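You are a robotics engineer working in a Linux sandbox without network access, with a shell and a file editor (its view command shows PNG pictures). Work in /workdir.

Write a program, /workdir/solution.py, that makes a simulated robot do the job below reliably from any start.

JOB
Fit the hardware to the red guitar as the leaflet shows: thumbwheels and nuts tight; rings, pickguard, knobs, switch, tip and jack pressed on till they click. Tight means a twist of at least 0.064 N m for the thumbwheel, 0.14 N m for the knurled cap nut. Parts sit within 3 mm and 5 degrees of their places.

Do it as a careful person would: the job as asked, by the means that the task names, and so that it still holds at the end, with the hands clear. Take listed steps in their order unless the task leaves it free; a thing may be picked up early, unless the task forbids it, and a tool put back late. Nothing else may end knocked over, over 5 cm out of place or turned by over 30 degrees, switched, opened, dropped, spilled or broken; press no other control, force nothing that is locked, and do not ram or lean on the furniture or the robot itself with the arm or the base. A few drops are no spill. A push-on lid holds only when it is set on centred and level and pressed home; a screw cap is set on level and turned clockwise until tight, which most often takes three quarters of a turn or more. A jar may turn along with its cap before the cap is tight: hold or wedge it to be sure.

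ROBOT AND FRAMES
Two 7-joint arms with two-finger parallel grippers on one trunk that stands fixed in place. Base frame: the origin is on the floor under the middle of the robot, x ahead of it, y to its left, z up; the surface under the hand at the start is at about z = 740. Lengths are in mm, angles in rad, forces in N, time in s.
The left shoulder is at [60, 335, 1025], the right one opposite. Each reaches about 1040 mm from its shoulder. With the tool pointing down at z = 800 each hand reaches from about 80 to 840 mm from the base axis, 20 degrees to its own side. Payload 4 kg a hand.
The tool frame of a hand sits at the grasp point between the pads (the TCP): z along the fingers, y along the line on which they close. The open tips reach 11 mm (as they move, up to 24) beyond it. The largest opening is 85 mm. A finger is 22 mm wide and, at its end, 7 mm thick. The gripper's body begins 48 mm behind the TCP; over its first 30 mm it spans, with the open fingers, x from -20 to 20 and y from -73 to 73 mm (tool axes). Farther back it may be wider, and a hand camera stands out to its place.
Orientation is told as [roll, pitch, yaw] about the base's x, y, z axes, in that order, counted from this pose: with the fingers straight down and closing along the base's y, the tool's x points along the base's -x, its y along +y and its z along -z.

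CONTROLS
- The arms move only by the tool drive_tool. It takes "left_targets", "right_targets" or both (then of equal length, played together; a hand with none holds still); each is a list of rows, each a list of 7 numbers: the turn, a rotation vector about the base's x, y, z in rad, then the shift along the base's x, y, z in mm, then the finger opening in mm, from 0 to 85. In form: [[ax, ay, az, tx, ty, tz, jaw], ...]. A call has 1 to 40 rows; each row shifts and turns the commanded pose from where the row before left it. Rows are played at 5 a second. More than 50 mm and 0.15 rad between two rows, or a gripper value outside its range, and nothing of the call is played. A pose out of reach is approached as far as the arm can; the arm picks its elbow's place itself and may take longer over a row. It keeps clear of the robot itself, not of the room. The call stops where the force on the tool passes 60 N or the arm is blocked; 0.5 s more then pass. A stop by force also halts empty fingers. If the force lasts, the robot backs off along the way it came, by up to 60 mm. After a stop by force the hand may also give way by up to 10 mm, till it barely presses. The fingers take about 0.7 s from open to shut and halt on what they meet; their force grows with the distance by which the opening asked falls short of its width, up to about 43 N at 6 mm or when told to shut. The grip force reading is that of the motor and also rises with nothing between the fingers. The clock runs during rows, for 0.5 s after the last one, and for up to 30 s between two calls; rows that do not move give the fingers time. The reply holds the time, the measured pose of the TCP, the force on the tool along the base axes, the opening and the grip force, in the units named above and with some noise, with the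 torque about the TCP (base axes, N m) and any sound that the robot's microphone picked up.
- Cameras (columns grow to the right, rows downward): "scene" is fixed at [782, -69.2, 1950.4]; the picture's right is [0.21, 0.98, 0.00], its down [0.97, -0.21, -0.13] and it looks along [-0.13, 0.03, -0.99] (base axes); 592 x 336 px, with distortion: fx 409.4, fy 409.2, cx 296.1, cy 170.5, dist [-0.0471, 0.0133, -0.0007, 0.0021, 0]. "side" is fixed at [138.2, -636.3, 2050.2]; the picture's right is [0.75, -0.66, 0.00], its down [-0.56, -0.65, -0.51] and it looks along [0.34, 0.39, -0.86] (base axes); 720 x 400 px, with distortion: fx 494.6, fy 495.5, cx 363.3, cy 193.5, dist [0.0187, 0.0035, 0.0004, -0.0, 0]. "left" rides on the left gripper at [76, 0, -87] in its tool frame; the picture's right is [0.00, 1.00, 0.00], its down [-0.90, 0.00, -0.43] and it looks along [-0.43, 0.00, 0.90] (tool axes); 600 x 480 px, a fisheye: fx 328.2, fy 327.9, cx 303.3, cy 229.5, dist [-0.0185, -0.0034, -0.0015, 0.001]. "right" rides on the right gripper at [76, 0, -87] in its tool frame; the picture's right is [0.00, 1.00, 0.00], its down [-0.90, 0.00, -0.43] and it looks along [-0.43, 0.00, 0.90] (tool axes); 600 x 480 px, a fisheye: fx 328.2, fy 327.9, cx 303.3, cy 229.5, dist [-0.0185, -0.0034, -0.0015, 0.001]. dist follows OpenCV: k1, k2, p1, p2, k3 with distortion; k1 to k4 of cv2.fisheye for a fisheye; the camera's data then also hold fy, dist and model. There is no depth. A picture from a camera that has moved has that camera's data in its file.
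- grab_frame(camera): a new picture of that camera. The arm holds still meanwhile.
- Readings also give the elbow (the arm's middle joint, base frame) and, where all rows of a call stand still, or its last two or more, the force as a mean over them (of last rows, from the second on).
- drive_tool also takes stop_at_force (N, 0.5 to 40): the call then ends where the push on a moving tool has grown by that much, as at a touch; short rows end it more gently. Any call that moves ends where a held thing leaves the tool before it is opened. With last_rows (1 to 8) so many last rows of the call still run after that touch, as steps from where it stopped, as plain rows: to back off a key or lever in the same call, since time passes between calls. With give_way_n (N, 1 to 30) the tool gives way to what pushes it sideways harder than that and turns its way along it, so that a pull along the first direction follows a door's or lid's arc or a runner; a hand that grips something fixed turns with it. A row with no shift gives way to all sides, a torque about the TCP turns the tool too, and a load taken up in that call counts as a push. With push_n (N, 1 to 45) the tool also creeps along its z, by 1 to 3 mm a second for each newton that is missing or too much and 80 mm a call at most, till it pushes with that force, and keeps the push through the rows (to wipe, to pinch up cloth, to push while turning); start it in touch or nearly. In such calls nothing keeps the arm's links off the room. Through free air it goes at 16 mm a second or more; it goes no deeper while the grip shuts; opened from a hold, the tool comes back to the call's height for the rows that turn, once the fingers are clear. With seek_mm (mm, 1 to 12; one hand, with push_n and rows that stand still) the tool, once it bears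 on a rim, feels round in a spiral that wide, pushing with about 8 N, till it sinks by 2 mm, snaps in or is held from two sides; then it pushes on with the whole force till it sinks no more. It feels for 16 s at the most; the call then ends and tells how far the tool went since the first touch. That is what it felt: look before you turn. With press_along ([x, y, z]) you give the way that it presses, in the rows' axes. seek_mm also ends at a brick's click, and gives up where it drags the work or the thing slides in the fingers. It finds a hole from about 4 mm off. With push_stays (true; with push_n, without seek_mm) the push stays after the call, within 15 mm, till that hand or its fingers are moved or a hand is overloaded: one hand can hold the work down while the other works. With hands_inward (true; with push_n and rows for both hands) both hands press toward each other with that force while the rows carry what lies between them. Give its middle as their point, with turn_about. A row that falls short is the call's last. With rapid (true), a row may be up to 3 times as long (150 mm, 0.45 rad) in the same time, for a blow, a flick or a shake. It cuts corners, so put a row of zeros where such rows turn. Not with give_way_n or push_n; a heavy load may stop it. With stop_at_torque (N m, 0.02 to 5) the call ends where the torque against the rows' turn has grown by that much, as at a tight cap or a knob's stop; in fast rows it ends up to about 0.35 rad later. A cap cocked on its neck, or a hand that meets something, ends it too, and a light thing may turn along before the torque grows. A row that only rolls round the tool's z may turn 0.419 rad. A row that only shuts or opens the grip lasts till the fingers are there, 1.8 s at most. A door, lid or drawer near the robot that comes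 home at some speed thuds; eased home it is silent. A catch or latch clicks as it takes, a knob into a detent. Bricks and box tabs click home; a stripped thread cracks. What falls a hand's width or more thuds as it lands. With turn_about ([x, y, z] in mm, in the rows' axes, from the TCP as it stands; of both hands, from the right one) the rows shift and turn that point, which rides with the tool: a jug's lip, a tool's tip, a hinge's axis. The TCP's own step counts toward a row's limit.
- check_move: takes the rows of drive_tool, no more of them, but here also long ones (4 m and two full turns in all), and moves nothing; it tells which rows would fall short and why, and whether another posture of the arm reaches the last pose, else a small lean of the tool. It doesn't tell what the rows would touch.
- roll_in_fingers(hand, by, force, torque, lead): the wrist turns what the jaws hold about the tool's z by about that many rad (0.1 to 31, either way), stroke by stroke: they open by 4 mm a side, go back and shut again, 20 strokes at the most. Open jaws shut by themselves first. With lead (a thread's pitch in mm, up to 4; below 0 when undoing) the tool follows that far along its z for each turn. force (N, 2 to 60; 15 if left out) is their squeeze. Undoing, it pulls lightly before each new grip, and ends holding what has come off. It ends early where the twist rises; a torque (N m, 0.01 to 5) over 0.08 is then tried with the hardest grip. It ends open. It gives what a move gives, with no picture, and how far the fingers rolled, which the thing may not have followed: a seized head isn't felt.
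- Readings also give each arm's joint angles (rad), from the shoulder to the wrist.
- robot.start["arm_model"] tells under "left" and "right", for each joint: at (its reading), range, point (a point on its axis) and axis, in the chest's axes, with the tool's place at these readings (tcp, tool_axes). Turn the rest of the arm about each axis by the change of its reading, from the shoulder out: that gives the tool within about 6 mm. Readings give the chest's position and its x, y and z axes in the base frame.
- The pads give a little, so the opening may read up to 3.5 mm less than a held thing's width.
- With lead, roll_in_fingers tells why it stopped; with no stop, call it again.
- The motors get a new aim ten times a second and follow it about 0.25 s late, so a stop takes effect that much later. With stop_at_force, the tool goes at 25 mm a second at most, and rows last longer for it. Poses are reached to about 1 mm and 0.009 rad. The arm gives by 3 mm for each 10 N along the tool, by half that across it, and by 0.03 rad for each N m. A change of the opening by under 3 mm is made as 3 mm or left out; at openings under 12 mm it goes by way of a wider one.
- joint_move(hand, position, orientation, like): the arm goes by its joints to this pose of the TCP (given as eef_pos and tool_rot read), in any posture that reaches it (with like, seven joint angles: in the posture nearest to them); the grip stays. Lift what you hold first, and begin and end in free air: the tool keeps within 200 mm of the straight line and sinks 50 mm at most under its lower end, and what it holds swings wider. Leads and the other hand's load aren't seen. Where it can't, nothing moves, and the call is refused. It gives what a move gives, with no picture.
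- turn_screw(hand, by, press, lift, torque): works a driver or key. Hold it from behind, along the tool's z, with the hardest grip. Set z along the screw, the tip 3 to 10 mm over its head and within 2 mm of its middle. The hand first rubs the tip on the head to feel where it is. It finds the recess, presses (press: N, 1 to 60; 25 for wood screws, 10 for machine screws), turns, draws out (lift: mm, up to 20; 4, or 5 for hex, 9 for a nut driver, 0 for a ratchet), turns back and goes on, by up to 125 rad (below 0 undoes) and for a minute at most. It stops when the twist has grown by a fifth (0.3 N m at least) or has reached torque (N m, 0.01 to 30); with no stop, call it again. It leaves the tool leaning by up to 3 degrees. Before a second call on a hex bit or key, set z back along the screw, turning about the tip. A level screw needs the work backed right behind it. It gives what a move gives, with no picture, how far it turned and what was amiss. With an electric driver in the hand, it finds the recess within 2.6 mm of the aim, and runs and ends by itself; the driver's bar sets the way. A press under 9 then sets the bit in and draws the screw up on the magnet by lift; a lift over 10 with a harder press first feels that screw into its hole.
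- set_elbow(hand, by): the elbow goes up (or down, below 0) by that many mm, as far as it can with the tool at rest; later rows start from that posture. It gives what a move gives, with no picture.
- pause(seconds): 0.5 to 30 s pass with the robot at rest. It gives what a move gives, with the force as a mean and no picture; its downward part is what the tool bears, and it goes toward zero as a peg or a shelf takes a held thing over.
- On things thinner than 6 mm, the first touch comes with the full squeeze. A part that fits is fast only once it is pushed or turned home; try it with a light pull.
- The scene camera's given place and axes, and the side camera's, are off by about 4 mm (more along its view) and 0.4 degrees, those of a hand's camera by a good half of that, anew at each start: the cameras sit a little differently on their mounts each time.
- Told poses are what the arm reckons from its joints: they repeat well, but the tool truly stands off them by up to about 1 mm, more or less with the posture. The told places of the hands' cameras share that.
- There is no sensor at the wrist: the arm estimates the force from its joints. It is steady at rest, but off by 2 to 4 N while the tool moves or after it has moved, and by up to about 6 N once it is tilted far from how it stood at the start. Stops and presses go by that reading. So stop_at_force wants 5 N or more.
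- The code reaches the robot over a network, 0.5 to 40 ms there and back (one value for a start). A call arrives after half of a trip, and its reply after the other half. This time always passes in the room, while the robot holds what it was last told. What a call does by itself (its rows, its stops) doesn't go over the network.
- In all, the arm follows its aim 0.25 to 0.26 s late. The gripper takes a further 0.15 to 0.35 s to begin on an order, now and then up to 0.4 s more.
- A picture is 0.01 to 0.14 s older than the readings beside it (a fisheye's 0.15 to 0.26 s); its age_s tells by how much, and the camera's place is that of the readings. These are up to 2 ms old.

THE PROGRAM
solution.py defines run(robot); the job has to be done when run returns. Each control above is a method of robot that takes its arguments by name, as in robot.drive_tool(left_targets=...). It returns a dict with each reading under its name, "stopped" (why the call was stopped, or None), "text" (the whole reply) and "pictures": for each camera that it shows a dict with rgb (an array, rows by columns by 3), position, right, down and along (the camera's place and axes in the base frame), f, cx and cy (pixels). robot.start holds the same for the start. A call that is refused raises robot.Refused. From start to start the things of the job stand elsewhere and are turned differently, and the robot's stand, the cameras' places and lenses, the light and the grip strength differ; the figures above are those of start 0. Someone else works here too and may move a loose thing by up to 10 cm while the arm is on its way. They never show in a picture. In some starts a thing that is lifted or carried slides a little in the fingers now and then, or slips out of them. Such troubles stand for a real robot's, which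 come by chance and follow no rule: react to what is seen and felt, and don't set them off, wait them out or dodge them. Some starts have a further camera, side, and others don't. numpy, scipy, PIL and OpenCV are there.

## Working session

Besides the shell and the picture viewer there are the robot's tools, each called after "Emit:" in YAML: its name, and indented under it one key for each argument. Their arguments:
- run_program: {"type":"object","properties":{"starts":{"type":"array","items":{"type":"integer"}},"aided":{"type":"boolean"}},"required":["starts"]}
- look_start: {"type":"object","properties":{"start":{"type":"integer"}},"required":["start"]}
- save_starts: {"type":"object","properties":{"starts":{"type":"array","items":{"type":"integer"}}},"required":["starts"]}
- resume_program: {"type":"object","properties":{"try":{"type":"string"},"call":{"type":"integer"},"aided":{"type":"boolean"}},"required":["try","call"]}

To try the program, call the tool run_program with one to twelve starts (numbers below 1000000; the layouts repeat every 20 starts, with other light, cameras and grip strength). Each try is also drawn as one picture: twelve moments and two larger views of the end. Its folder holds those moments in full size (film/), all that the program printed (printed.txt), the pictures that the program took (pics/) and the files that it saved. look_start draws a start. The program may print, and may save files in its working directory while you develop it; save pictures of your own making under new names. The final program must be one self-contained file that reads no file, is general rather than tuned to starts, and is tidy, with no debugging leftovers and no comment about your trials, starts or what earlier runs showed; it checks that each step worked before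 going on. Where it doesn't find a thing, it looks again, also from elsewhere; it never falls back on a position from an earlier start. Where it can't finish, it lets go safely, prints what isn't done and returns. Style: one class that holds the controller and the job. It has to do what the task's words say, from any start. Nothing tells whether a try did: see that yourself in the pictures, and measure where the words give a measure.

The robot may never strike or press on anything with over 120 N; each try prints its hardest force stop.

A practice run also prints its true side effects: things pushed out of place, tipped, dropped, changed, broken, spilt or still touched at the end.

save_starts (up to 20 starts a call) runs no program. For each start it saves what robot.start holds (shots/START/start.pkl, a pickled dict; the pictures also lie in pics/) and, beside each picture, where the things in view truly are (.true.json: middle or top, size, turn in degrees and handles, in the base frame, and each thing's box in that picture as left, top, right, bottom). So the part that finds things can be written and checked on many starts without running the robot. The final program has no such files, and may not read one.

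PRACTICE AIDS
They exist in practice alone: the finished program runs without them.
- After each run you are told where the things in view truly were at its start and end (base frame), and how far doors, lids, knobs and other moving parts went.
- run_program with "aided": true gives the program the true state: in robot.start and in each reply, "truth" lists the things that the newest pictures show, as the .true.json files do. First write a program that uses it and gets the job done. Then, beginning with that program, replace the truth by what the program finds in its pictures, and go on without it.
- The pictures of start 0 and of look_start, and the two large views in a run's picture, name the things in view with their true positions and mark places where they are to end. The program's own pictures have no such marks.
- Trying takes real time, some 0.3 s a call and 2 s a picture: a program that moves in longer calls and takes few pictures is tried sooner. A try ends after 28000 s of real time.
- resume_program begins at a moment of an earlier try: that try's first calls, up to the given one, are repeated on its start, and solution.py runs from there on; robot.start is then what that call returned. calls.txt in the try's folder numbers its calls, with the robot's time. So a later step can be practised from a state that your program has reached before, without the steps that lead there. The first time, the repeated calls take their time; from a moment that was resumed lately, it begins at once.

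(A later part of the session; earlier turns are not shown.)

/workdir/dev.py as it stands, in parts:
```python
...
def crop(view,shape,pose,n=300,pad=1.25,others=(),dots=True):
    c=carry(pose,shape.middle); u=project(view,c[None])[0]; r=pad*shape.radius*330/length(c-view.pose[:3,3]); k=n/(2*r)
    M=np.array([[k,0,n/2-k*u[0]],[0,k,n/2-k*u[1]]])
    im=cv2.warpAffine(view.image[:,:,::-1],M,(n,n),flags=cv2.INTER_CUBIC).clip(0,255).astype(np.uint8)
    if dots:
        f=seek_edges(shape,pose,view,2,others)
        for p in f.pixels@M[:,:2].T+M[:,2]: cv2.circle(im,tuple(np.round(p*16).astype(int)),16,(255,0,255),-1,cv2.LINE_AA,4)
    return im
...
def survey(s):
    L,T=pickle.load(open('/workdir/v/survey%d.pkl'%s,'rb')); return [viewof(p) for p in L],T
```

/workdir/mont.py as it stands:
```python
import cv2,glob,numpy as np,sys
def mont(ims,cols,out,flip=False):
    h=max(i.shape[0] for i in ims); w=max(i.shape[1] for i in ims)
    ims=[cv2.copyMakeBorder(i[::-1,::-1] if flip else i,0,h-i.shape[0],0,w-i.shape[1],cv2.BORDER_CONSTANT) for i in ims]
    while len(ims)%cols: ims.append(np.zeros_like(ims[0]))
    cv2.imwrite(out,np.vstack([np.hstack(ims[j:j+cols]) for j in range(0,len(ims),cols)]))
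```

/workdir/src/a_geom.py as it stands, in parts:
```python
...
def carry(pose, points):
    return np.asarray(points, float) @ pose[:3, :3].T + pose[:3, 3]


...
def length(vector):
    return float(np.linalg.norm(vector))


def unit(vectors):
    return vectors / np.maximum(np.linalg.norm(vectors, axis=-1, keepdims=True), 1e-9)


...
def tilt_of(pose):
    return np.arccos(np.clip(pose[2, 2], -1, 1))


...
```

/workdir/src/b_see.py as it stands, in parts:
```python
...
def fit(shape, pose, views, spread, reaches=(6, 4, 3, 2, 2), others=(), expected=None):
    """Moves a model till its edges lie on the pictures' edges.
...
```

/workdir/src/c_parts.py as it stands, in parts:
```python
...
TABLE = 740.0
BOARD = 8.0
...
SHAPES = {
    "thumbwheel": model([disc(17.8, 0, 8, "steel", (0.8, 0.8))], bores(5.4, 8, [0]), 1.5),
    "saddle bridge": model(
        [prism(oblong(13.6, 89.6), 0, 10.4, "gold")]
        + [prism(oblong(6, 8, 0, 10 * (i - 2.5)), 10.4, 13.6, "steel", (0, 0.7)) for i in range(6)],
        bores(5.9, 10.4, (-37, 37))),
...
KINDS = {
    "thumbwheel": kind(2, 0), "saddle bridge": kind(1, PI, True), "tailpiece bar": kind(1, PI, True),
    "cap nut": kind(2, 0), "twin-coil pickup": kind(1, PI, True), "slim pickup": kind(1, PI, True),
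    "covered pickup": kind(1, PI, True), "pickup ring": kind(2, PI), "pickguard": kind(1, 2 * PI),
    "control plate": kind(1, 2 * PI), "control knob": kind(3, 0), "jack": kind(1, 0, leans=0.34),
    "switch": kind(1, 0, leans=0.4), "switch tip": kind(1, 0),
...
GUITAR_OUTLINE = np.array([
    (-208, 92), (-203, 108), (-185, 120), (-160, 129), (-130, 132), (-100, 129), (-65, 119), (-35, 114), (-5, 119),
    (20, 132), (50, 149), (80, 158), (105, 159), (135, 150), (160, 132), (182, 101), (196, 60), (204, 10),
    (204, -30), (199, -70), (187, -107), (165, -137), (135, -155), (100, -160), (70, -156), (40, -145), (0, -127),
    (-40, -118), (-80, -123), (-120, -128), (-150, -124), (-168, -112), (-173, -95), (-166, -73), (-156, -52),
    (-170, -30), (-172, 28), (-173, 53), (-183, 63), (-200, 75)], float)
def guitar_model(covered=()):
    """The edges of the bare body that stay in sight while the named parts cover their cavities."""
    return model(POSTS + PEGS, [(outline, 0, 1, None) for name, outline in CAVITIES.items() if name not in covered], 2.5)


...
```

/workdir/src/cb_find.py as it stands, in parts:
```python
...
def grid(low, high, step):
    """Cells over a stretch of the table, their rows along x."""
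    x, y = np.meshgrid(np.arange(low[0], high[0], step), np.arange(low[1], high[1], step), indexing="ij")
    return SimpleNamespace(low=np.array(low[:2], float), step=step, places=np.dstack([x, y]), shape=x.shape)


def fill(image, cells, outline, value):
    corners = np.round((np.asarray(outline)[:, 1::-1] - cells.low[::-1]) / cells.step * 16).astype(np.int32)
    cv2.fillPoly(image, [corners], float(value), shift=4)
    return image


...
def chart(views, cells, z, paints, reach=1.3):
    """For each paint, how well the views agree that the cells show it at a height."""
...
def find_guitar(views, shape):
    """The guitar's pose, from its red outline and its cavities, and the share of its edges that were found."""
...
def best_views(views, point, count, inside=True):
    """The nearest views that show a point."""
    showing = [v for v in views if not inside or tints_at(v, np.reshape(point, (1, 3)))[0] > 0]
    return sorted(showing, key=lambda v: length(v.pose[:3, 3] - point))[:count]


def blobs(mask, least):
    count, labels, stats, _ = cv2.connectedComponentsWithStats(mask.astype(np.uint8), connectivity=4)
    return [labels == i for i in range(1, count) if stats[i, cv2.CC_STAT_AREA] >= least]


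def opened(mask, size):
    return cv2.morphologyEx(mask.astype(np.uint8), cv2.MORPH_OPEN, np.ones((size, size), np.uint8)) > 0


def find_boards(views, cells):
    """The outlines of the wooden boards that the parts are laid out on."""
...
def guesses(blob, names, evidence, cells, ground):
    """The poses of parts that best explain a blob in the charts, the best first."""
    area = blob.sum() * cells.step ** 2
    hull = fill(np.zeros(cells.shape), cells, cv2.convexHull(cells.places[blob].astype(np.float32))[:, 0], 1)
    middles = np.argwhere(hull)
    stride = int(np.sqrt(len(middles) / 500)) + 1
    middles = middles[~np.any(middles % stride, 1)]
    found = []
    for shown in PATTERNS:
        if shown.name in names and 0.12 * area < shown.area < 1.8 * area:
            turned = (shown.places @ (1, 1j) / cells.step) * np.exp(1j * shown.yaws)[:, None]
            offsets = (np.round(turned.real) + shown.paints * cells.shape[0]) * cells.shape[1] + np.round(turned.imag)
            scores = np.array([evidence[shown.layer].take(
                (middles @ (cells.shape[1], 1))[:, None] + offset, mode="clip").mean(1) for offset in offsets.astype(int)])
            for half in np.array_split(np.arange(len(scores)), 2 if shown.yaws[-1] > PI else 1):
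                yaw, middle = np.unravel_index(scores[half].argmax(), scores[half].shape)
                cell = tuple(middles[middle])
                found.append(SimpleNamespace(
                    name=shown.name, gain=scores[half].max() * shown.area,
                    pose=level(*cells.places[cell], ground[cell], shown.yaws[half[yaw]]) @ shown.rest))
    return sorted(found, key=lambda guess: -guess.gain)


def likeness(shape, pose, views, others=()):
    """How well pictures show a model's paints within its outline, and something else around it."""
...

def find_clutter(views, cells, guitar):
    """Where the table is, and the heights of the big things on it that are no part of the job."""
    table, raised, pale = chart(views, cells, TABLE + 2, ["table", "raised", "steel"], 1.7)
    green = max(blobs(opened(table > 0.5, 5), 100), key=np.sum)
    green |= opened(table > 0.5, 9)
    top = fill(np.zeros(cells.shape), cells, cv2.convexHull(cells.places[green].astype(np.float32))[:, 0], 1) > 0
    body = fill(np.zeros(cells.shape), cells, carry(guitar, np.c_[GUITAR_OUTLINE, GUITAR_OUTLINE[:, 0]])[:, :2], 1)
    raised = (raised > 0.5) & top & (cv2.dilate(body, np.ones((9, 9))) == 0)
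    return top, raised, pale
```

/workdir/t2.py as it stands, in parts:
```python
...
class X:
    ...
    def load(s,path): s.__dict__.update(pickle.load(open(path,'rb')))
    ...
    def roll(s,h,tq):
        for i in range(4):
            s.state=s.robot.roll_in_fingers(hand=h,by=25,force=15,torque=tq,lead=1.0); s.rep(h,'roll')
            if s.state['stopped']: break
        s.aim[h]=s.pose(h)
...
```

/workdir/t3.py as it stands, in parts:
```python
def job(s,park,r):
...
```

View /workdir/v/a.png

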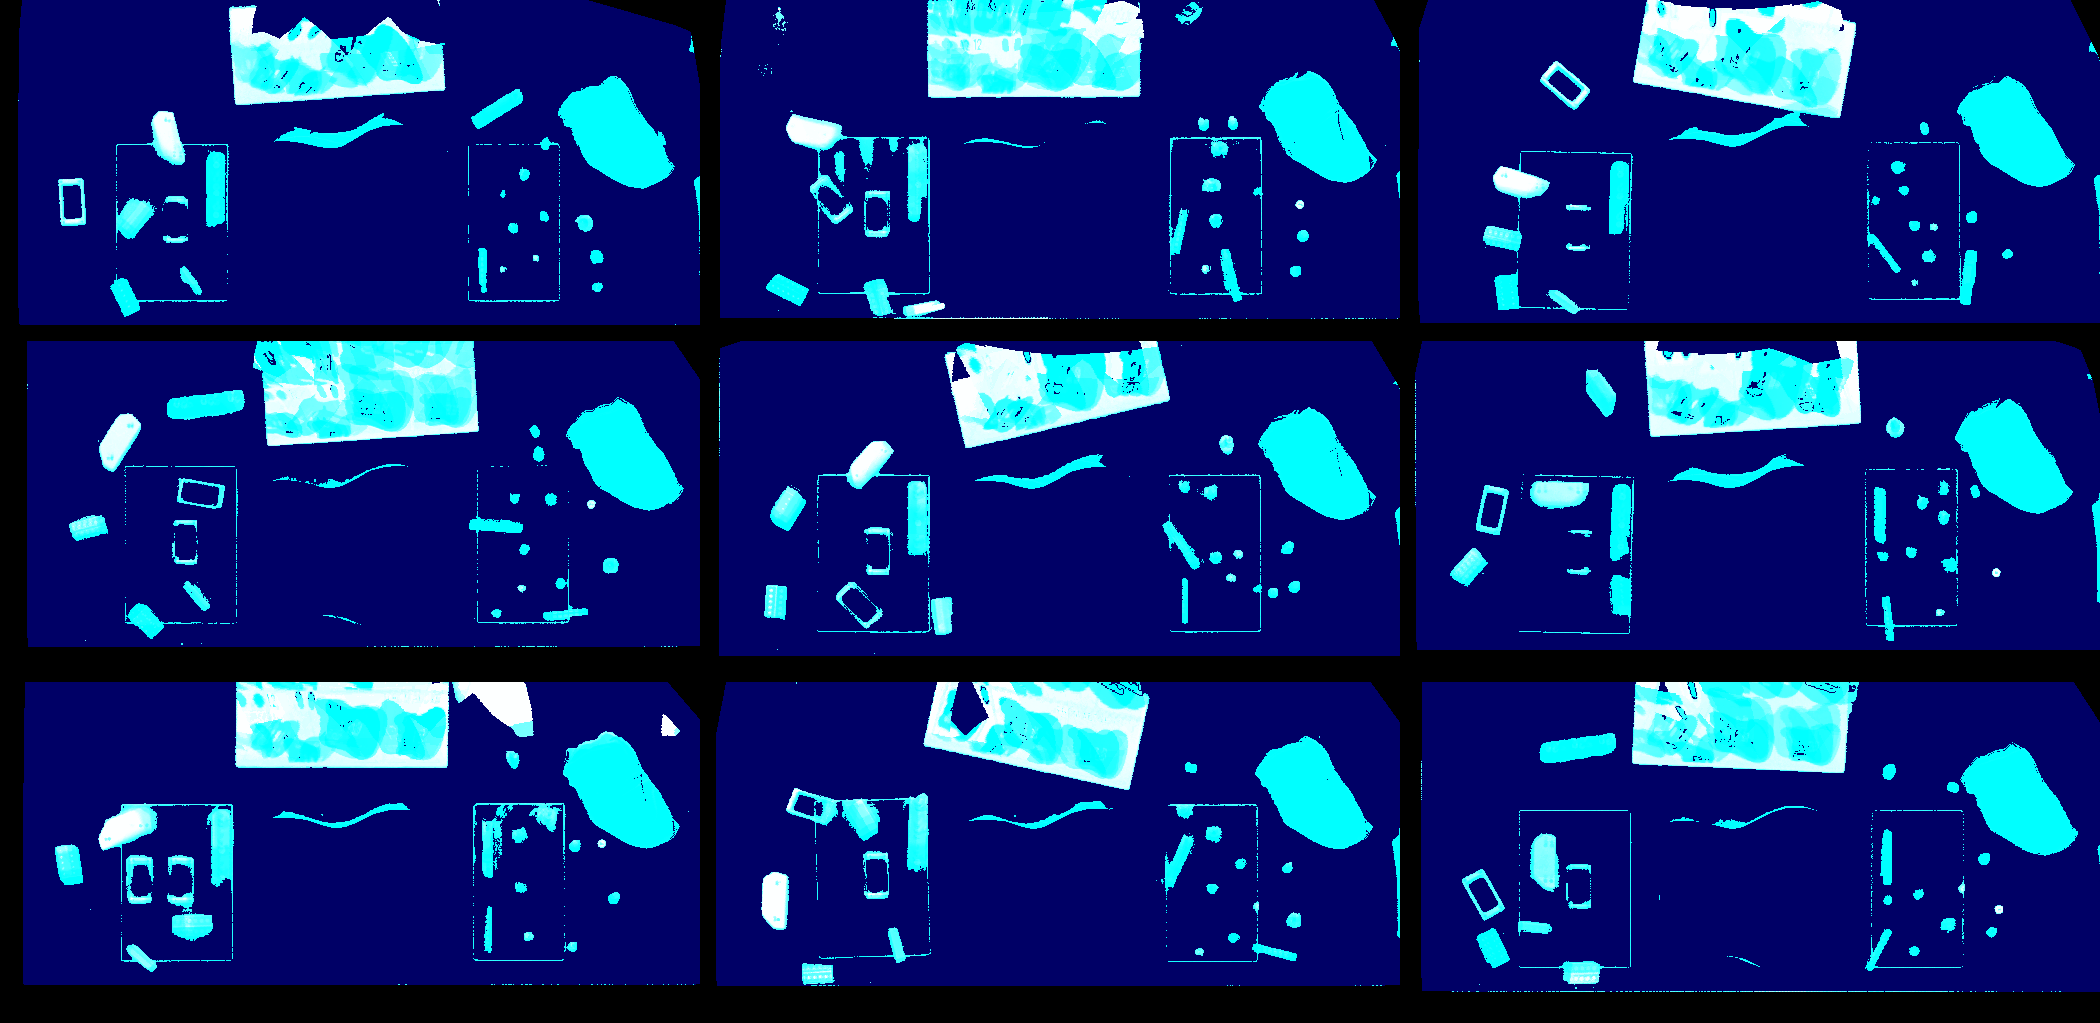

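```bash
cd /workdir && python - <<'EOF'
s=open('src/cb_find.py').read()
s=s[:s.index('def find_clutter')]+'''def convex_hull(cells, mask):
    return cv2.convexHull(cells.places[mask].astype(np.float32))[:, 0]


def find_ground(views, cells, guitar):
    """The heights of the table and its boards (-inf beside it) and of the big things that are no part of the job."""
    table, raised, red = chart(views, cells, TABLE + 2, ["table", "raised", "red"], 1.7)
    ground = fill(np.full(cells.shape, -np.inf, np.float32), cells, convex_hull(cells, opened(table > 0.5, 7)), TABLE)
    for outline in find_boards(views, cells):
        fill(ground, cells, outline, TABLE + BOARD)
    body = fill(np.zeros(cells.shape), cells, carry(guitar, np.pad(GUITAR_OUTLINE, ((0, 0), (0, 1)))), 1)
    raised = (raised > 0.5) & (ground == TABLE) & (cv2.dilate(body, np.ones((13, 13))) == 0)
    raised = cv2.medianBlur(raised.astype(np.uint8), 5)
    clutter = np.zeros(cells.shape, np.float32)
    for blob in blobs(opened(raised, round(60 / cells.step)), 1):
        blob = blob.astype(np.uint8)
        for _ in range(round(30 / cells.step)):
            blob = cv2.dilate(blob, None) & raised
        if np.nanmean(red[blob > 0]) < 0.05:
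            rise = np.minimum(6 + 1.2 * cells.step * cv2.distanceTransform(blob, cv2.DIST_L2, 3), 45) * blob
        else:
            rise = leaflet_rise(cells, convex_hull(cells, blob > 0), guitar[:2, 3])
        clutter = np.maximum(clutter, (TABLE + rise) * (rise > 0))
    return ground, clutter


def leaflet_rise(cells, footprint, guitar):
    """How high the leaflet stands: it leans back from the edge that faces the guitar."""
    corners = cv2.approxPolyDP(footprint, 8, True)[:, 0]
    sides = list(zip(corners, np.roll(corners, -1, 0)))
    start, end = min(sides, key=lambda side: length((side[0] + side[1]) / 2 - guitar) - length(side[1] - side[0]))
    way = unit(end - start)
    back = way[::-1] * (1, -1) * np.sign(way[::-1] * (1, -1) @ (start - guitar))
    along, behind = (cells.places - start) @ way, (cells.places - start) @ back
    first, last = ((footprint - start) @ way)[(footprint - start) @ back < 60].take([0]).tolist() * 2
    reach = ((footprint - start) @ way)[(footprint - start) @ back < 60]
    return np.clip(2.2 * (behind + 4), 0, 285) * ((along > reach.min() - 4) & (along < reach.max() + 4) & (behind < 290))


def rest_spread(name):
    """How far a lying part may be from where it is guessed."""
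    lean = 0.12 if SHAPES[name].radius > 30 else 0.1
    return lean, lean, 0.2, 6, 6, 2.5


def examine(name, pose, views, others=(), reaches=(7, 5, 3, 2, 2)):
    """A part fitted to the views from a guessed pose, with how sure that is, from nought to one."""
    shape = SHAPES[name]
    views = best_views(views, carry(pose, shape.middle), 4)
    if not views:
        return SimpleNamespace(name=name, pose=pose, sure=0.0)
    pose, share = fit(shape, pose, views, rest_spread(name), reaches, others)
    inside, around = likeness(shape, pose, views, others)
    return SimpleNamespace(name=name, pose=pose, sure=share * inside * around, terms=(share, inside, around))


def shadow(cells, name, pose, margin=0):
    """The cells that a part covers."""
    mask = fill(np.zeros(cells.shape, np.uint8), cells,
                cv2.convexHull(carry(pose, SHAPES[name].corners)[:, :2].astype(np.float32))[:, 0], 1)
    size = 2 * round(margin / cells.step) + 1
    return cv2.dilate(mask, np.ones((size, size))) > 0


def find_parts(views, names, cells, ground, free):
    """Explains what lies on the free cells as parts: for each thing, its likeliest readings, the best first."""
    base = cv2.blur(cv2.dilate(np.maximum(ground, TABLE), np.ones((5, 5))), (5, 5))
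    charts = [np.nan_to_num(chart(views, cells, base + rise, PAINTS)) for rise in (6, 16)]
    thing = PAINTS.index("thing")
    evidence = [0.6 * (c[thing] * free) + 0.6 * (c * free) - 0.5 for c in charts]
    taken = (np.maximum(charts[0][thing], charts[1][thing]) > 0.5) & free
    waiting, things = blobs(opened(taken, 2), 100 / cells.step ** 2), []
    while waiting:
        blob = waiting.pop()
        tries = guesses(blob, names, evidence, cells, base)
        tries = [g for g in tries[:16] if g.gain > max(0.55 * tries[0].gain, 25)]
        readings = sorted((examine(g.name, g.pose, views) for g in tries), key=lambda reading: -reading.sure)
        if readings and readings[0].sure > 0.15:
            things.append(readings)
            covered = shadow(cells, readings[0].name, readings[0].pose, 2)
            for layer in evidence:
                layer[:, covered] = -0.3
            if (blob & covered).any():
                waiting += blobs(opened(blob & ~covered, 4), 130 / cells.step ** 2)
    return things
'''
s=s.replace('''    first, last = ((footprint - start) @ way)[(footprint - start) @ back < 60].take([0]).tolist() * 2
''','')
s=s.replace("cv2.convexHull(cells.places[blob].astype(np.float32))[:, 0], 1)\n    middles","convex_hull(cells, blob), 1)\n    middles")
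open('src/cb_find.py','w').write(s)
EOF
cat > o7.py <<'EOF'
import os; os.environ['OMP_NUM_THREADS']=os.environ['OPENBLAS_NUM_THREADS']='1'
from dev import *
import sys,time
from collections import Counter
from multiprocessing import Pool
cv2.setNumThreads(1)
gm=guitar_model()
def one(s):
    V,T=survey(s); V=V[2:]; t=time.time()
    G,q=find_guitar([V[0]],gm)
    cells=grid(G[:2,3]-(300,740),G[:2,3]+(460,740),2)
    ground,clutter=find_ground(V,cells,G)
    body=fill(np.zeros(cells.shape),cells,carry(G,np.pad(GUITAR_OUTLINE,((0,0),(0,1)))),1)
    free=(ground>0)&(clutter==0)&(cv2.dilate(body,np.ones((5,5)))==0)
    things=find_parts(V,list(SHAPES),cells,ground,free)
    pickle.dump((G,cells,ground,clutter,things),open('v/found%d.pkl'%s,'wb'))
    c=Counter(r[0].name for r in things)
    out='%d %.0fs miss %s extra %s'%(s,time.time()-t,[n for n in KINDS if c[n]<KINDS[n].count],[n for n in KINDS if c[n]>KINDS[n].count])
    for x in T[1:]:
        n=x['name'].replace('knurled ','')
        r=min(things,key=lambda r:length(carry(r[0].pose,SHAPES[r[0].name].middle)-x['centre'])); b=r[0]
        e=carry(b.pose,SHAPES[b.name].middle)-x['centre']; ti=np.degrees(tilt_of(b.pose))
        if b.name!=n or length(e)>3.5 or abs(ti-x['tilt'])>7: out+='\n     %s tilt %d -> %s %s tilt %.0f %s'%(n,x['tilt'],b.name,e.round(),ti,[(q.name[:6],round(np.degrees(tilt_of(q.pose))),round(float(q.sure),2)) for q in r[:4]])
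    return out
for o in Pool(2).imap(one,list(map(int,sys.argv[1:])) or range(20,40)): print(o,flush=True)
EOF
time python o7.py | tr -d "',"
```

```text
20 6s miss [] extra []
     covered pickup tilt 0 -> covered pickup [ 1. -0. -2.] tilt 179 [(covere 179 0.31) (covere 101 0.21) (covere 89 0.16) (covere 10 0.16)]
     slim pickup tilt 0 -> slim pickup [ 1. -0. -1.] tilt 180 [(slim p 180 0.51) (slim p 0 0.46) (slim p 76 0.14) (slim p 99 0.13)]
     control plate tilt 0 -> control plate [ 1. -1. -2.] tilt 176 [(contro 176 0.42) (contro 177 0.4) (contro 1 0.34) (contro 2 0.32)]
     pickup ring tilt 0 -> pickup ring [ 1. -0. -1.] tilt 179 [(pickup 179 0.48) (pickup 1 0.46)]
     pickup ring tilt 0 -> pickup ring [ 1. -1. -1.] tilt 180 [(pickup 180 0.48) (pickup 0 0.47)]
     thumbwheel tilt 0 -> thumbwheel [ 1. -0. -1.] tilt 177 [(thumbw 177 0.46) (thumbw 3 0.46)]
21 7s miss [] extra []
     slim pickup tilt 0 -> slim pickup [ 2. -0. -1.] tilt 179 [(slim p 179 0.56) (slim p 2 0.44) (saddle 175 0.17) (tailpi 177 0.16)]
     control plate tilt 0 -> control plate [ 2. -0. -1.] tilt 178 [(contro 178 0.4) (contro 178 0.35) (contro 1 0.32) (contro 1 0.29)]
     saddle bridge tilt 0 -> saddle bridge [-0. -0. -4.] tilt 179 [(saddle 179 0.36) (saddle 0 0.32) (saddle 88 0.23)]
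     tailpiece bar tilt 0 -> tailpiece bar [-0.  0. -5.] tilt 178 [(tailpi 178 0.41) (tailpi 1 0.37) (tailpi 94 0.22) (tailpi 93 0.2)]
     pickup ring tilt 0 -> pickup ring [ 1.  0. -0.] tilt 179 [(pickup 179 0.32) (pickup 1 0.29) (pickgu 176 0.08)]
     pickup ring tilt 0 -> pickup ring [ 1.  0. -1.] tilt 179 [(pickup 179 0.45) (pickup 0 0.41)]
     thumbwheel tilt 0 -> thumbwheel [-1. -0. -1.] tilt 175 [(thumbw 175 0.44) (thumbw 4 0.44)]
22 6s miss [] extra []
     slim pickup tilt 0 -> slim pickup [-0. -0. -0.] tilt 180 [(slim p 180 0.43) (slim p 1 0.31) (slim p 119 0.27) (slim p 92 0.2)]
     saddle bridge tilt 0 -> saddle bridge [ 0. -1. -4.] tilt 180 [(saddle 180 0.45) (saddle 0 0.36) (saddle 104 0.3) (saddle 86 0.24)]
     tailpiece bar tilt 0 -> tailpiece bar [ 1. -1. -5.] tilt 177 [(tailpi 177 0.54) (tailpi 2 0.53) (tailpi 94 0.26) (tailpi 90 0.22)]
     pickup ring tilt 0 -> pickup ring [-0. -0. -1.] tilt 179 [(pickup 179 0.47) (pickup 1 0.46)]
     pickup ring tilt 0 -> pickup ring [-0.  0. -1.] tilt 179 [(pickup 179 0.46) (pickup 1 0.45)]
     thumbwheel tilt 0 -> thumbwheel [ 1. -1. -1.] tilt 179 [(thumbw 179 0.44) (thumbw 1 0.44)]
23 7s miss [] extra []
     covered pickup tilt 17 -> covered pickup [-0.  1. -3.] tilt 179 [(covere 179 0.33) (covere 95 0.25) (covere 2 0.18) (covere 91 0.09)]
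     slim pickup tilt 0 -> slim pickup [-0. -0. -1.] tilt 180 [(slim p 180 0.67) (slim p 0 0.64) (slim p 91 0.21) (slim p 77 0.19)]
     control plate tilt 0 -> control plate [-0.  0. -2.] tilt 179 [(contro 179 0.49) (contro 179 0.43) (contro 1 0.41) (contro 1 0.36)]
     saddle bridge tilt 0 -> saddle bridge [-0. -2. -4.] tilt 175 [(saddle 175 0.54) (saddle 5 0.42) (saddle 113 0.38) (saddle 77 0.31)]
     pickup ring tilt 6 -> pickup ring [-0. -0. -1.] tilt 174 [(pickup 174 0.53) (pickup 6 0.51)]
     pickup ring tilt 0 -> pickup ring [ 0. -0. -1.] tilt 180 [(pickup 180 0.44) (pickup 0 0.42)]
     thumbwheel tilt 0 -> thumbwheel [-1. -1. -1.] tilt 177 [(thumbw 177 0.5) (thumbw 3 0.5)]
     thumbwheel tilt 0 -> thumbwheel [-1. -0. -2.] tilt 176 [(thumbw 176 0.41) (thumbw 3 0.41)]
24 6s miss [] extra []
     covered pickup tilt 16 -> covered pickup [ 1.  1. -5.] tilt 178 [(covere 178 0.27) (covere 91 0.21) (covere 80 0.21) (covere 6 0.18)]
     slim pickup tilt 0 -> slim pickup [ 0. -1. -2.] tilt 179 [(slim p 179 0.58) (slim p 1 0.56) (slim p 89 0.14) (tailpi 177 0.14)]
     control plate tilt 0 -> control plate [ 0. -1. -1.] tilt 178 [(contro 178 0.44) (contro 177 0.41) (contro 0 0.39) (contro 1 0.35)]
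     tailpiece bar tilt 0 -> tailpiece bar [ 0.  0. -5.] tilt 179 [(tailpi 179 0.34) (tailpi 2 0.31) (tailpi 93 0.19) (tailpi 92 0.16)]
     pickup ring tilt 0 -> pickup ring [ 1. -2. -2.] tilt 179 [(pickup 179 0.43) (pickup 1 0.4)]
     pickup ring tilt 0 -> pickup ring [ 0. -1. -2.] tilt 179 [(pickup 179 0.48) (pickup 0 0.47)]
     thumbwheel tilt 0 -> thumbwheel [-0.  0. -1.] tilt 176 [(thumbw 176 0.39) (thumbw 4 0.39)]
     thumbwheel tilt 0 -> thumbwheel [ 0.  0. -1.] tilt 178 [(thumbw 178 0.42) (thumbw 2 0.42)]
25 6s miss [switch tip] extra []
     covered pickup tilt 0 -> covered pickup [ 1.  0. -3.] tilt 179 [(covere 179 0.3) (covere 2 0.22) (covere 101 0.15) (covere 88 0.09)]
     slim pickup tilt 0 -> slim pickup [ 0.  1. -1.] tilt 180 [(slim p 180 0.53) (slim p 0 0.41) (slim p 104 0.26) (covere 105 0.17)]
     control plate tilt 0 -> control plate [ 0.  0. -3.] tilt 177 [(contro 177 0.54) (contro 177 0.47) (contro 2 0.44) (contro 2 0.38)]
     tailpiece bar tilt 0 -> tailpiece bar [ 0.  0. -4.] tilt 176 [(tailpi 176 0.42) (tailpi 3 0.41) (tailpi 93 0.27) (tailpi 96 0.2)]
     pickup ring tilt 0 -> pickup ring [-0.  0. -1.] tilt 180 [(pickup 180 0.36) (pickup 1 0.32)]
     pickup ring tilt 0 -> pickup ring [ 0.  1. -2.] tilt 180 [(pickup 180 0.44) (pickup 0 0.42)]
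     thumbwheel tilt 0 -> thumbwheel [-0.  0.  1.] tilt 177 [(thumbw 177 0.36) (thumbw 3 0.36) (cap nu 2 0.11) (cap nu 86 0.11)]
     thumbwheel tilt 0 -> thumbwheel [-0. -0. -1.] tilt 178 [(thumbw 178 0.51) (thumbw 3 0.51)]
26 6s miss [] extra []
     covered pickup tilt 0 -> covered pickup [-1.  2. -1.] tilt 178 [(covere 178 0.42) (covere 103 0.34) (covere 2 0.34) (covere 108 0.21)]
     slim pickup tilt 0 -> slim pickup [-0.  1. -1.] tilt 179 [(slim p 179 0.57) (slim p 0 0.38) (slim p 97 0.25) (covere 100 0.18)]
     control plate tilt 0 -> control plate [-0.  1. -1.] tilt 180 [(contro 180 0.43) (contro 179 0.37) (contro 0 0.34) (contro 0 0.3)]
     pickup ring tilt 0 -> pickup ring [ 0.  1. -2.] tilt 179 [(pickup 179 0.39) (pickup 1 0.35)]
     pickup ring tilt 0 -> pickup ring [-0.  1. -1.] tilt 180 [(pickup 180 0.49) (pickup 0 0.46)]
27 7s miss [] extra []
     slim pickup tilt 0 -> slim pickup [ 1. -0. -1.] tilt 180 [(slim p 180 0.56) (slim p 0 0.46) (slim p 118 0.28) (slim p 81 0.22)]
     control plate tilt 0 -> control plate [ 1. -0. -1.] tilt 179 [(contro 179 0.41) (contro 179 0.37) (contro 1 0.34) (contro 1 0.31)]
     pickup ring tilt 0 -> pickup ring [-0.  0. -0.] tilt 180 [(pickup 180 0.47) (pickup 0 0.44)]
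     pickup ring tilt 0 -> pickup ring [ 1. -0. -1.] tilt 180 [(pickup 180 0.47) (pickup 0 0.44)]
28 8s miss [] extra []
     slim pickup tilt 0 -> slim pickup [-0. -0. -1.] tilt 180 [(slim p 180 0.49) (slim p 0 0.44) (covere 86 0.13) (slim p 106 0.13)]
     tailpiece bar tilt 0 -> tailpiece bar [ 1.  0. -4.] tilt 177 [(tailpi 177 0.36) (tailpi 2 0.35) (tailpi 92 0.18) (tailpi 92 0.17)]
     pickup ring tilt 0 -> pickup ring [-0. -0. -1.] tilt 180 [(pickup 180 0.47) (pickup 0 0.46)]
     pickup ring tilt 0 -> pickup ring [-0. -0. -1.] tilt 180 [(pickup 180 0.56) (pickup 0 0.55)]
     thumbwheel tilt 0 -> thumbwheel [ 0. -0. -1.] tilt 180 [(thumbw 180 0.45) (thumbw 0 0.44)]
     thumbwheel tilt 0 -> thumbwheel [ 1. -0. -1.] tilt 177 [(thumbw 177 0.47) (thumbw 3 0.47)]
29 8s miss [switch tip] extra [tailpiece bar]
     slim pickup tilt 0 -> slim pickup [ 1. -1.  1.] tilt 179 [(slim p 179 0.6) (slim p 1 0.56) (tailpi 178 0.25) (tailpi 8 0.22)]
     control plate tilt 0 -> control plate [-1. -1. -2.] tilt 179 [(contro 179 0.45) (contro 180 0.44) (contro 1 0.39) (contro 1 0.34)]
     tailpiece bar tilt 0 -> tailpiece bar [-1. -1. -3.] tilt 180 [(tailpi 180 0.39) (tailpi 1 0.39) (tailpi 95 0.21) (tailpi 93 0.17)]
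     pickup ring tilt 0 -> pickup ring [-0. -0. -1.] tilt 180 [(pickup 180 0.5) (pickup 0 0.47)]
     thumbwheel tilt 0 -> thumbwheel [-0. -0. -0.] tilt 179 [(thumbw 179 0.49) (thumbw 1 0.49)]
     thumbwheel tilt 90 -> thumbwheel [-2.  2.  3.] tilt 91 [(thumbw 91 0.16) (thumbw 90 0.16)]
30 7s miss [] extra []
     covered pickup tilt 0 -> covered pickup [ 1. -1. -1.] tilt 180 [(covere 180 0.44) (covere 1 0.3) (covere 90 0.29) (covere 87 0.19)]
     control plate tilt 0 -> control plate [ 1. -1. -1.] tilt 179 [(contro 179 0.41) (contro 178 0.37) (contro 1 0.35) (contro 1 0.3)]
     tailpiece bar tilt 0 -> tailpiece bar [ 1.  0. -4.] tilt 178 [(tailpi 178 0.4) (tailpi 2 0.36) (tailpi 101 0.21) (tailpi 93 0.2)]
     pickup ring tilt 0 -> pickup ring [ 0. -0. -1.] tilt 180 [(pickup 180 0.43) (pickup 0 0.42)]
     pickup ring tilt 0 -> pickup ring [ 0. -1. -0.] tilt 180 [(pickup 180 0.47) (pickup 0 0.44)]
     thumbwheel tilt 0 -> thumbwheel [ 1.  1. -1.] tilt 178 [(thumbw 178 0.45) (thumbw 2 0.45)]
     thumbwheel tilt 0 -> thumbwheel [ 1.  1. -1.] tilt 179 [(thumbw 179 0.42) (thumbw 1 0.42)]
31 8s miss [] extra []
     covered pickup tilt 0 -> covered pickup [-1. -0. -1.] tilt 178 [(covere 178 0.32) (covere 1 0.29) (covere 99 0.19) (covere 95 0.11)]
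     slim pickup tilt 0 -> slim pickup [-1. -0. -1.] tilt 179 [(slim p 179 0.48) (slim p 0 0.35) (slim p 84 0.12) (slim p 86 0.09)]
     control plate tilt 0 -> control plate [-0.  0. -1.] tilt 177 [(contro 177 0.46) (contro 177 0.4) (contro 2 0.32) (contro 1 0.28)]
     saddle bridge tilt 0 -> saddle bridge [-0.  1. -4.] tilt 177 [(saddle 177 0.36) (saddle 1 0.33) (saddle 107 0.27) (saddle 84 0.17)]
     tailpiece bar tilt 0 -> tailpiece bar [-1.  1. -5.] tilt 180 [(tailpi 180 0.4) (tailpi 1 0.38) (tailpi 101 0.24) (tailpi 90 0.19)]
     pickup ring tilt 7 -> pickup ring [-1.  0. -1.] tilt 173 [(pickup 173 0.35) (pickup 7 0.32)]
     pickup ring tilt 0 -> pickup ring [-1.  0. -1.] tilt 178 [(pickup 178 0.43) (pickup 1 0.41)]
     thumbwheel tilt 0 -> thumbwheel [-1.  1. -1.] tilt 176 [(thumbw 176 0.35) (thumbw 4 0.35)]
     thumbwheel tilt 0 -> thumbwheel [-1.  0. -1.] tilt 179 [(thumbw 179 0.32) (thumbw 1 0.32)]
32 8s miss [] extra [tailpiece bar]
     slim pickup tilt 0 -> slim pickup [ 0. -1. -1.] tilt 179 [(slim p 179 0.59) (slim p 1 0.4) (slim p 98 0.27) (slim p 83 0.2)]
     control plate tilt 0 -> control plate [-0. -0. -1.] tilt 179 [(contro 179 0.44) (contro 179 0.39) (contro 1 0.37) (contro 1 0.32)]
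     saddle bridge tilt 0 -> saddle bridge [-0. -0. -5.] tilt 177 [(saddle 177 0.44) (saddle 1 0.4) (saddle 116 0.31) (saddle 80 0.27)]
     pickup ring tilt 0 -> pickup ring [-0. -1. -1.] tilt 180 [(pickup 180 0.4) (pickup 0 0.37)]
     pickup ring tilt 0 -> pickup ring [-0. -1. -1.] tilt 180 [(pickup 180 0.5) (pickup 0 0.47)]
     thumbwheel tilt 0 -> thumbwheel [ 0. -1. -1.] tilt 178 [(thumbw 178 0.43) (thumbw 3 0.42)]
33 7s miss [] extra []
     slim pickup tilt 0 -> slim pickup [-1. -0. -1.] tilt 179 [(slim p 179 0.6) (slim p 0 0.5) (slim p 83 0.27) (slim p 112 0.2)]
     control plate tilt 0 -> control plate [-0. -0. -2.] tilt 178 [(contro 178 0.41) (contro 179 0.39) (contro 1 0.35) (contro 1 0.3)]
     tailpiece bar tilt 0 -> tailpiece bar [ 1. -0. -5.] tilt 177 [(tailpi 177 0.55) (tailpi 3 0.53) (tailpi 93 0.31) (tailpi 100 0.3)]
     pickup ring tilt 0 -> pickup ring [-0. -1. -1.] tilt 180 [(pickup 180 0.47) (pickup 0 0.46)]
     pickup ring tilt 0 -> pickup ring [-0. -0. -1.] tilt 179 [(pickup 179 0.5) (pickup 1 0.49)]
     thumbwheel tilt 0 -> thumbwheel [ 1. -1. -1.] tilt 178 [(thumbw 178 0.45) (thumbw 2 0.45)]
34 7s miss [] extra []
     covered pickup tilt 0 -> covered pickup [ 0. -1. -1.] tilt 179 [(covere 179 0.29) (covere 81 0.16) (covere 88 0.12) (covere 8 0.09)]
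     slim pickup tilt 0 -> slim pickup [ 0. -1. -0.] tilt 178 [(slim p 178 0.38) (slim p 30 0.24) (slim p 76 0.21) (slim p 105 0.17)]
     control plate tilt 0 -> control plate [ 1. -1. -1.] tilt 179 [(contro 179 0.39) (contro 179 0.34) (contro 1 0.31) (contro 1 0.28)]
     saddle bridge tilt 0 -> saddle bridge [ 0.  0. -5.] tilt 175 [(saddle 175 0.42) (saddle 6 0.37) (jack 69 0.1) (jack 72 0.08)]
     pickup ring tilt 0 -> pickup ring [ 0. -1. -0.] tilt 179 [(pickup 179 0.42) (pickup 1 0.42)]
     pickup ring tilt 0 -> pickup ring [ 0. -1. -1.] tilt 179 [(pickup 179 0.39) (pickup 0 0.37)]
     thumbwheel tilt 0 -> thumbwheel [-0. -0. -1.] tilt 177 [(thumbw 177 0.49) (thumbw 3 0.49)]
35 9s miss [switch tip] extra [tailpiece bar]
     covered pickup tilt 0 -> covered pickup [-1. -0. -1.] tilt 179 [(covere 179 0.45) (covere 1 0.35) (covere 98 0.33) (covere 84 0.22)]
     slim pickup tilt 0 -> slim pickup [-1. -0. -0.] tilt 180 [(slim p 180 0.53) (slim p 0 0.36) (covere 108 0.15) (covere 91 0.15)]
     control plate tilt 0 -> control plate [ 0. -1. -2.] tilt 178 [(contro 178 0.33) (contro 178 0.3) (contro 2 0.27) (contro 2 0.25)]
     tailpiece bar tilt 0 -> tailpiece bar [ 1. -0. -4.] tilt 178 [(tailpi 178 0.32) (tailpi 2 0.32) (tailpi 88 0.2) (tailpi 97 0.15)]
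     pickup ring tilt 0 -> pickup ring [-1. -0. -1.] tilt 180 [(pickup 180 0.34) (pickup 0 0.31)]
     pickup ring tilt 0 -> pickup ring [-0. -0. -1.] tilt 180 [(pickup 180 0.39) (pickup 0 0.36)]
36 8s miss [] extra []
     covered pickup tilt 0 -> covered pickup [ 1. -0. -0.] tilt 179 [(covere 179 0.36) (covere 104 0.24) (covere 89 0.2) (covere 1 0.19)]
     slim pickup tilt 0 -> slim pickup [ 2. -0. -0.] tilt 180 [(slim p 180 0.59) (slim p 0 0.41) (slim p 97 0.25) (slim p 82 0.16)]
     control plate tilt 0 -> control plate [ 2. -0. -1.] tilt 177 [(contro 177 0.41) (contro 178 0.36) (contro 2 0.34) (contro 2 0.3)]
     saddle bridge tilt 6 -> saddle bridge [ 1. -0. -4.] tilt 173 [(saddle 173 0.4) (saddle 6 0.34) (saddle 111 0.27) (saddle 79 0.24)]
     tailpiece bar tilt 0 -> tailpiece bar [ 1. -0. -6.] tilt 179 [(tailpi 179 0.4) (tailpi 2 0.38) (tailpi 96 0.24) (tailpi 93 0.23)]
     pickup ring tilt 8 -> pickup ring [ 0. -0. -0.] tilt 172 [(pickup 172 0.35) (pickup 8 0.31)]
     pickup ring tilt 0 -> pickup ring [ 1. -0. -0.] tilt 180 [(pickup 180 0.47) (pickup 0 0.44)]
     thumbwheel tilt 0 -> thumbwheel [ 0. -0. -1.] tilt 176 [(thumbw 176 0.47) (thumbw 4 0.47)]
     thumbwheel tilt 0 -> thumbwheel [ 1. -0. -1.] tilt 179 [(thumbw 179 0.4) (thumbw 0 0.4)]
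37 8s miss [control knob] extra [tailpiece bar]
     covered pickup tilt 20 -> covered pickup [ 1.  1. -3.] tilt 178 [(covere 178 0.2) (covere 0 0.14) (covere 98 0.12) (covere 93 0.1)]
     slim pickup tilt 0 -> slim pickup [ 0.  0. -0.] tilt 180 [(slim p 180 0.43) (slim p 0 0.43) (covere 102 0.18) (tailpi 171 0.12)]
     control plate tilt 5 -> control plate [ 1. -0. -1.] tilt 176 [(contro 176 0.4) (contro 175 0.34) (contro 5 0.31) (contro 5 0.27)]
     saddle bridge tilt 0 -> saddle bridge [-0. -0. -5.] tilt 176 [(saddle 176 0.39) (saddle 4 0.36) (saddle 113 0.25) (saddle 82 0.23)]
     tailpiece bar tilt 0 -> tailpiece bar [ 0.  1. -5.] tilt 178 [(tailpi 178 0.38) (tailpi 2 0.35) (tailpi 100 0.16) (tailpi 92 0.15)]
     pickup ring tilt 0 -> pickup ring [ 1. -0. -1.] tilt 179 [(pickup 179 0.43) (pickup 0 0.42)]
     control knob tilt 0 -> thumbwheel [-95. -16.  -5.] tilt 0 [(thumbw 0 0.48) (thumbw 179 0.48)]
38 8s miss [] extra []
     slim pickup tilt 0 -> slim pickup [ 0. -0. -1.] tilt 179 [(slim p 179 0.65) (slim p 0 0.6) (covere 179 0.16) (tailpi 169 0.16)]
     control plate tilt 0 -> control plate [ 2. -0. -2.] tilt 178 [(contro 178 0.41) (contro 178 0.35) (contro 1 0.33) (contro 1 0.29)]
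     tailpiece bar tilt 0 -> tailpiece bar [-1. -0. -4.] tilt 176 [(tailpi 176 0.38) (tailpi 3 0.37) (tailpi 91 0.23) (tailpi 99 0.18)]
     pickup ring tilt 6 -> pickup ring [ 0.  0. -1.] tilt 175 [(pickup 175 0.42) (pickup 5 0.4)]
     pickup ring tilt 0 -> pickup ring [ 1.  0. -1.] tilt 179 [(pickup 179 0.44) (pickup 1 0.41)]
39 7s miss [] extra [saddle bridge]
     slim pickup tilt 0 -> slim pickup [ 0. -0. -1.] tilt 179 [(slim p 179 0.45) (slim p 1 0.37) (slim p 91 0.14) (covere 89 0.14)]
     control plate tilt 0 -> control plate [ 1. -0. -2.] tilt 179 [(contro 179 0.38) (contro 1 0.38) (contro 1 0.34) (contro 179 0.34)]
     tailpiece bar tilt 0 -> tailpiece bar [ 0. -1. -5.] tilt 179 [(tailpi 179 0.36) (tailpi 1 0.34) (tailpi 90 0.21) (tailpi 91 0.18)]
     pickup ring tilt 0 -> pickup ring [ 0. -0. -1.] tilt 180 [(pickup 180 0.43) (pickup 0 0.43)]
     pickup ring tilt 0 -> pickup ring [ 0. -0. -2.] tilt 180 [(pickup 180 0.42) (pickup 0 0.42)]
     thumbwheel tilt 0 -> thumbwheel [-1. -1. -1.] tilt 179 [(thumbw 179 0.41) (thumbw 2 0.41)]
real	1m22.831s
user	2m35.780s
sys	0m2.298s
```

```bash
cd /workdir && cat > o8.py <<'EOF'
from dev import *
import sys
ims=[]
for a in sys.argv[1:]:
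    s,n=a.split(':')[:2]; s=int(s); V,T=survey(s); V=V[2:]; G,cells,ground,clutter,things=pickle.load(open('v/found%d.pkl'%s,'rb'))
    if ',' in n:
        xy=np.array(n.split(','),float); r=min(things,key=lambda r:length(r[0].pose[:2,3]-xy))[0]
    else:
        rs=[r for r in things if n in r[0].name]; r=rs[int(a.split(':')[2]) if a.count(':')>1 else 0][0]
    vs=best_views(V,carry(r.pose,SHAPES[r.name].middle),4)
    for i in range(4):
        im=crop(vs[min(i,len(vs)-1)],SHAPES[r.name],r.pose,220,1.4)
        if i==0: cv2.putText(im,'%d %s %.0f'%(s,r.name[:8],np.degrees(tilt_of(r.pose))),(2,14),0,.5,(255,0,0),1); cv2.putText(im,str(np.round(r.terms,2)),(2,214),0,.5,(255,0,0),1)
        ims.append(im)
mont(ims,8,'v/a.png')
EOF
python o8.py 23:covered 24:covered 37:covered 20:covered 34:slim 22:slim 29:thumb:0 29:thumb:1 29:switch 22:ring
```

```text
(no output)
```

View /workdir/v/a.png

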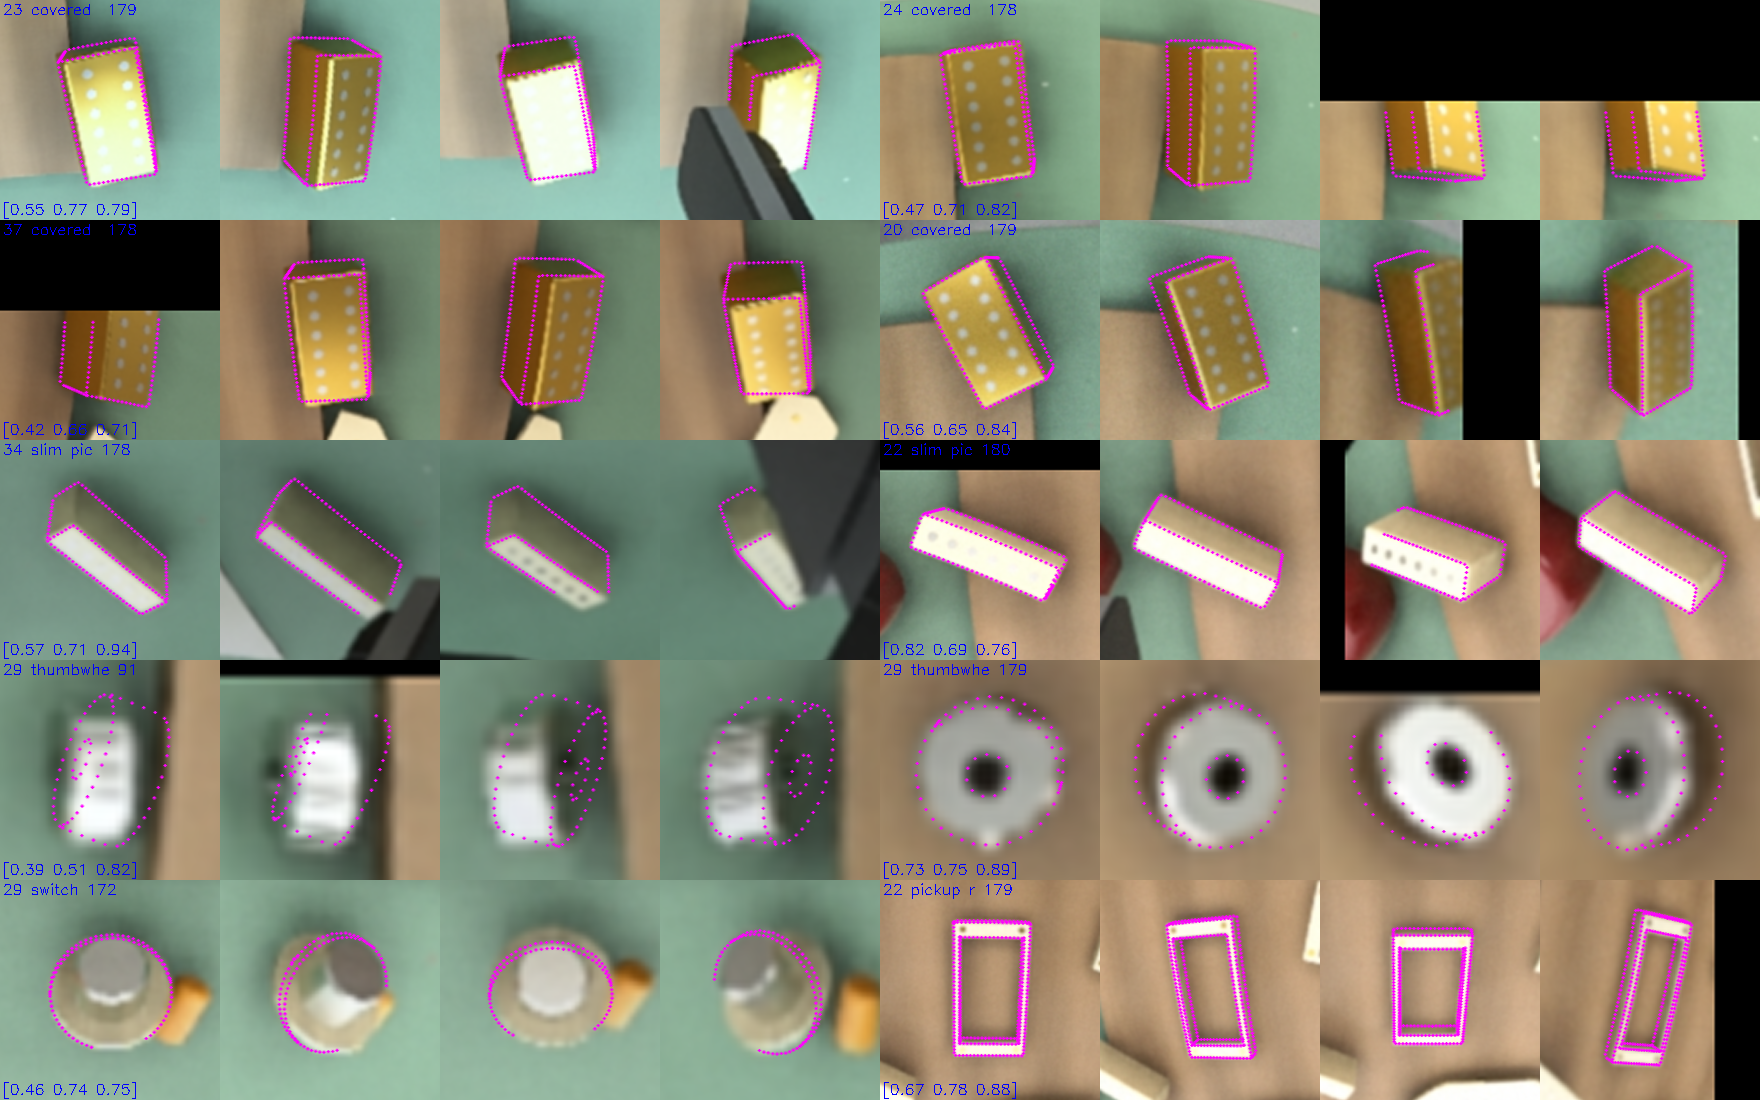

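```bash
cd /workdir && cat > o9.py <<'EOF'
from dev import *
import sys
ims=[]
for s in range(20,40):
    V,T=survey(s); V=V[2:]; G,cells,ground,clutter,things=pickle.load(open('v/found%d.pkl'%s,'rb'))
    for n in sys.argv[1:]:
        n=n.replace('_',' ')
        rs=[r[0] for r in things if n==r[0].name]
        if n=='cap nut':
            c=[t for t in T if 'nut' in t['name']][0]['centre']; rs=sorted(rs,key=lambda r:-length(r.pose[:3,3]-c))
        if not rs: ims+=[np.zeros((120,120,3),np.uint8)]*2; continue
        r=rs[0]; vs=best_views(V,carry(r.pose,SHAPES[r.name].middle),4)
        for i in (0,-1):
            im=crop(vs[i],SHAPES[r.name],r.pose,120,1.2 if n in('jack','switch') else 1.5,dots=i<0)
            if i==0: cv2.putText(im,'%d %.0f %.2f'%(s,np.degrees(tilt_of(r.pose)),r.sure),(2,12),0,.45,(255,0,0),1)
            ims.append(im)
mont(ims,16,'v/a.png')
EOF
python o9.py jack switch switch_tip cap_nut
```

```text
(no output)
```

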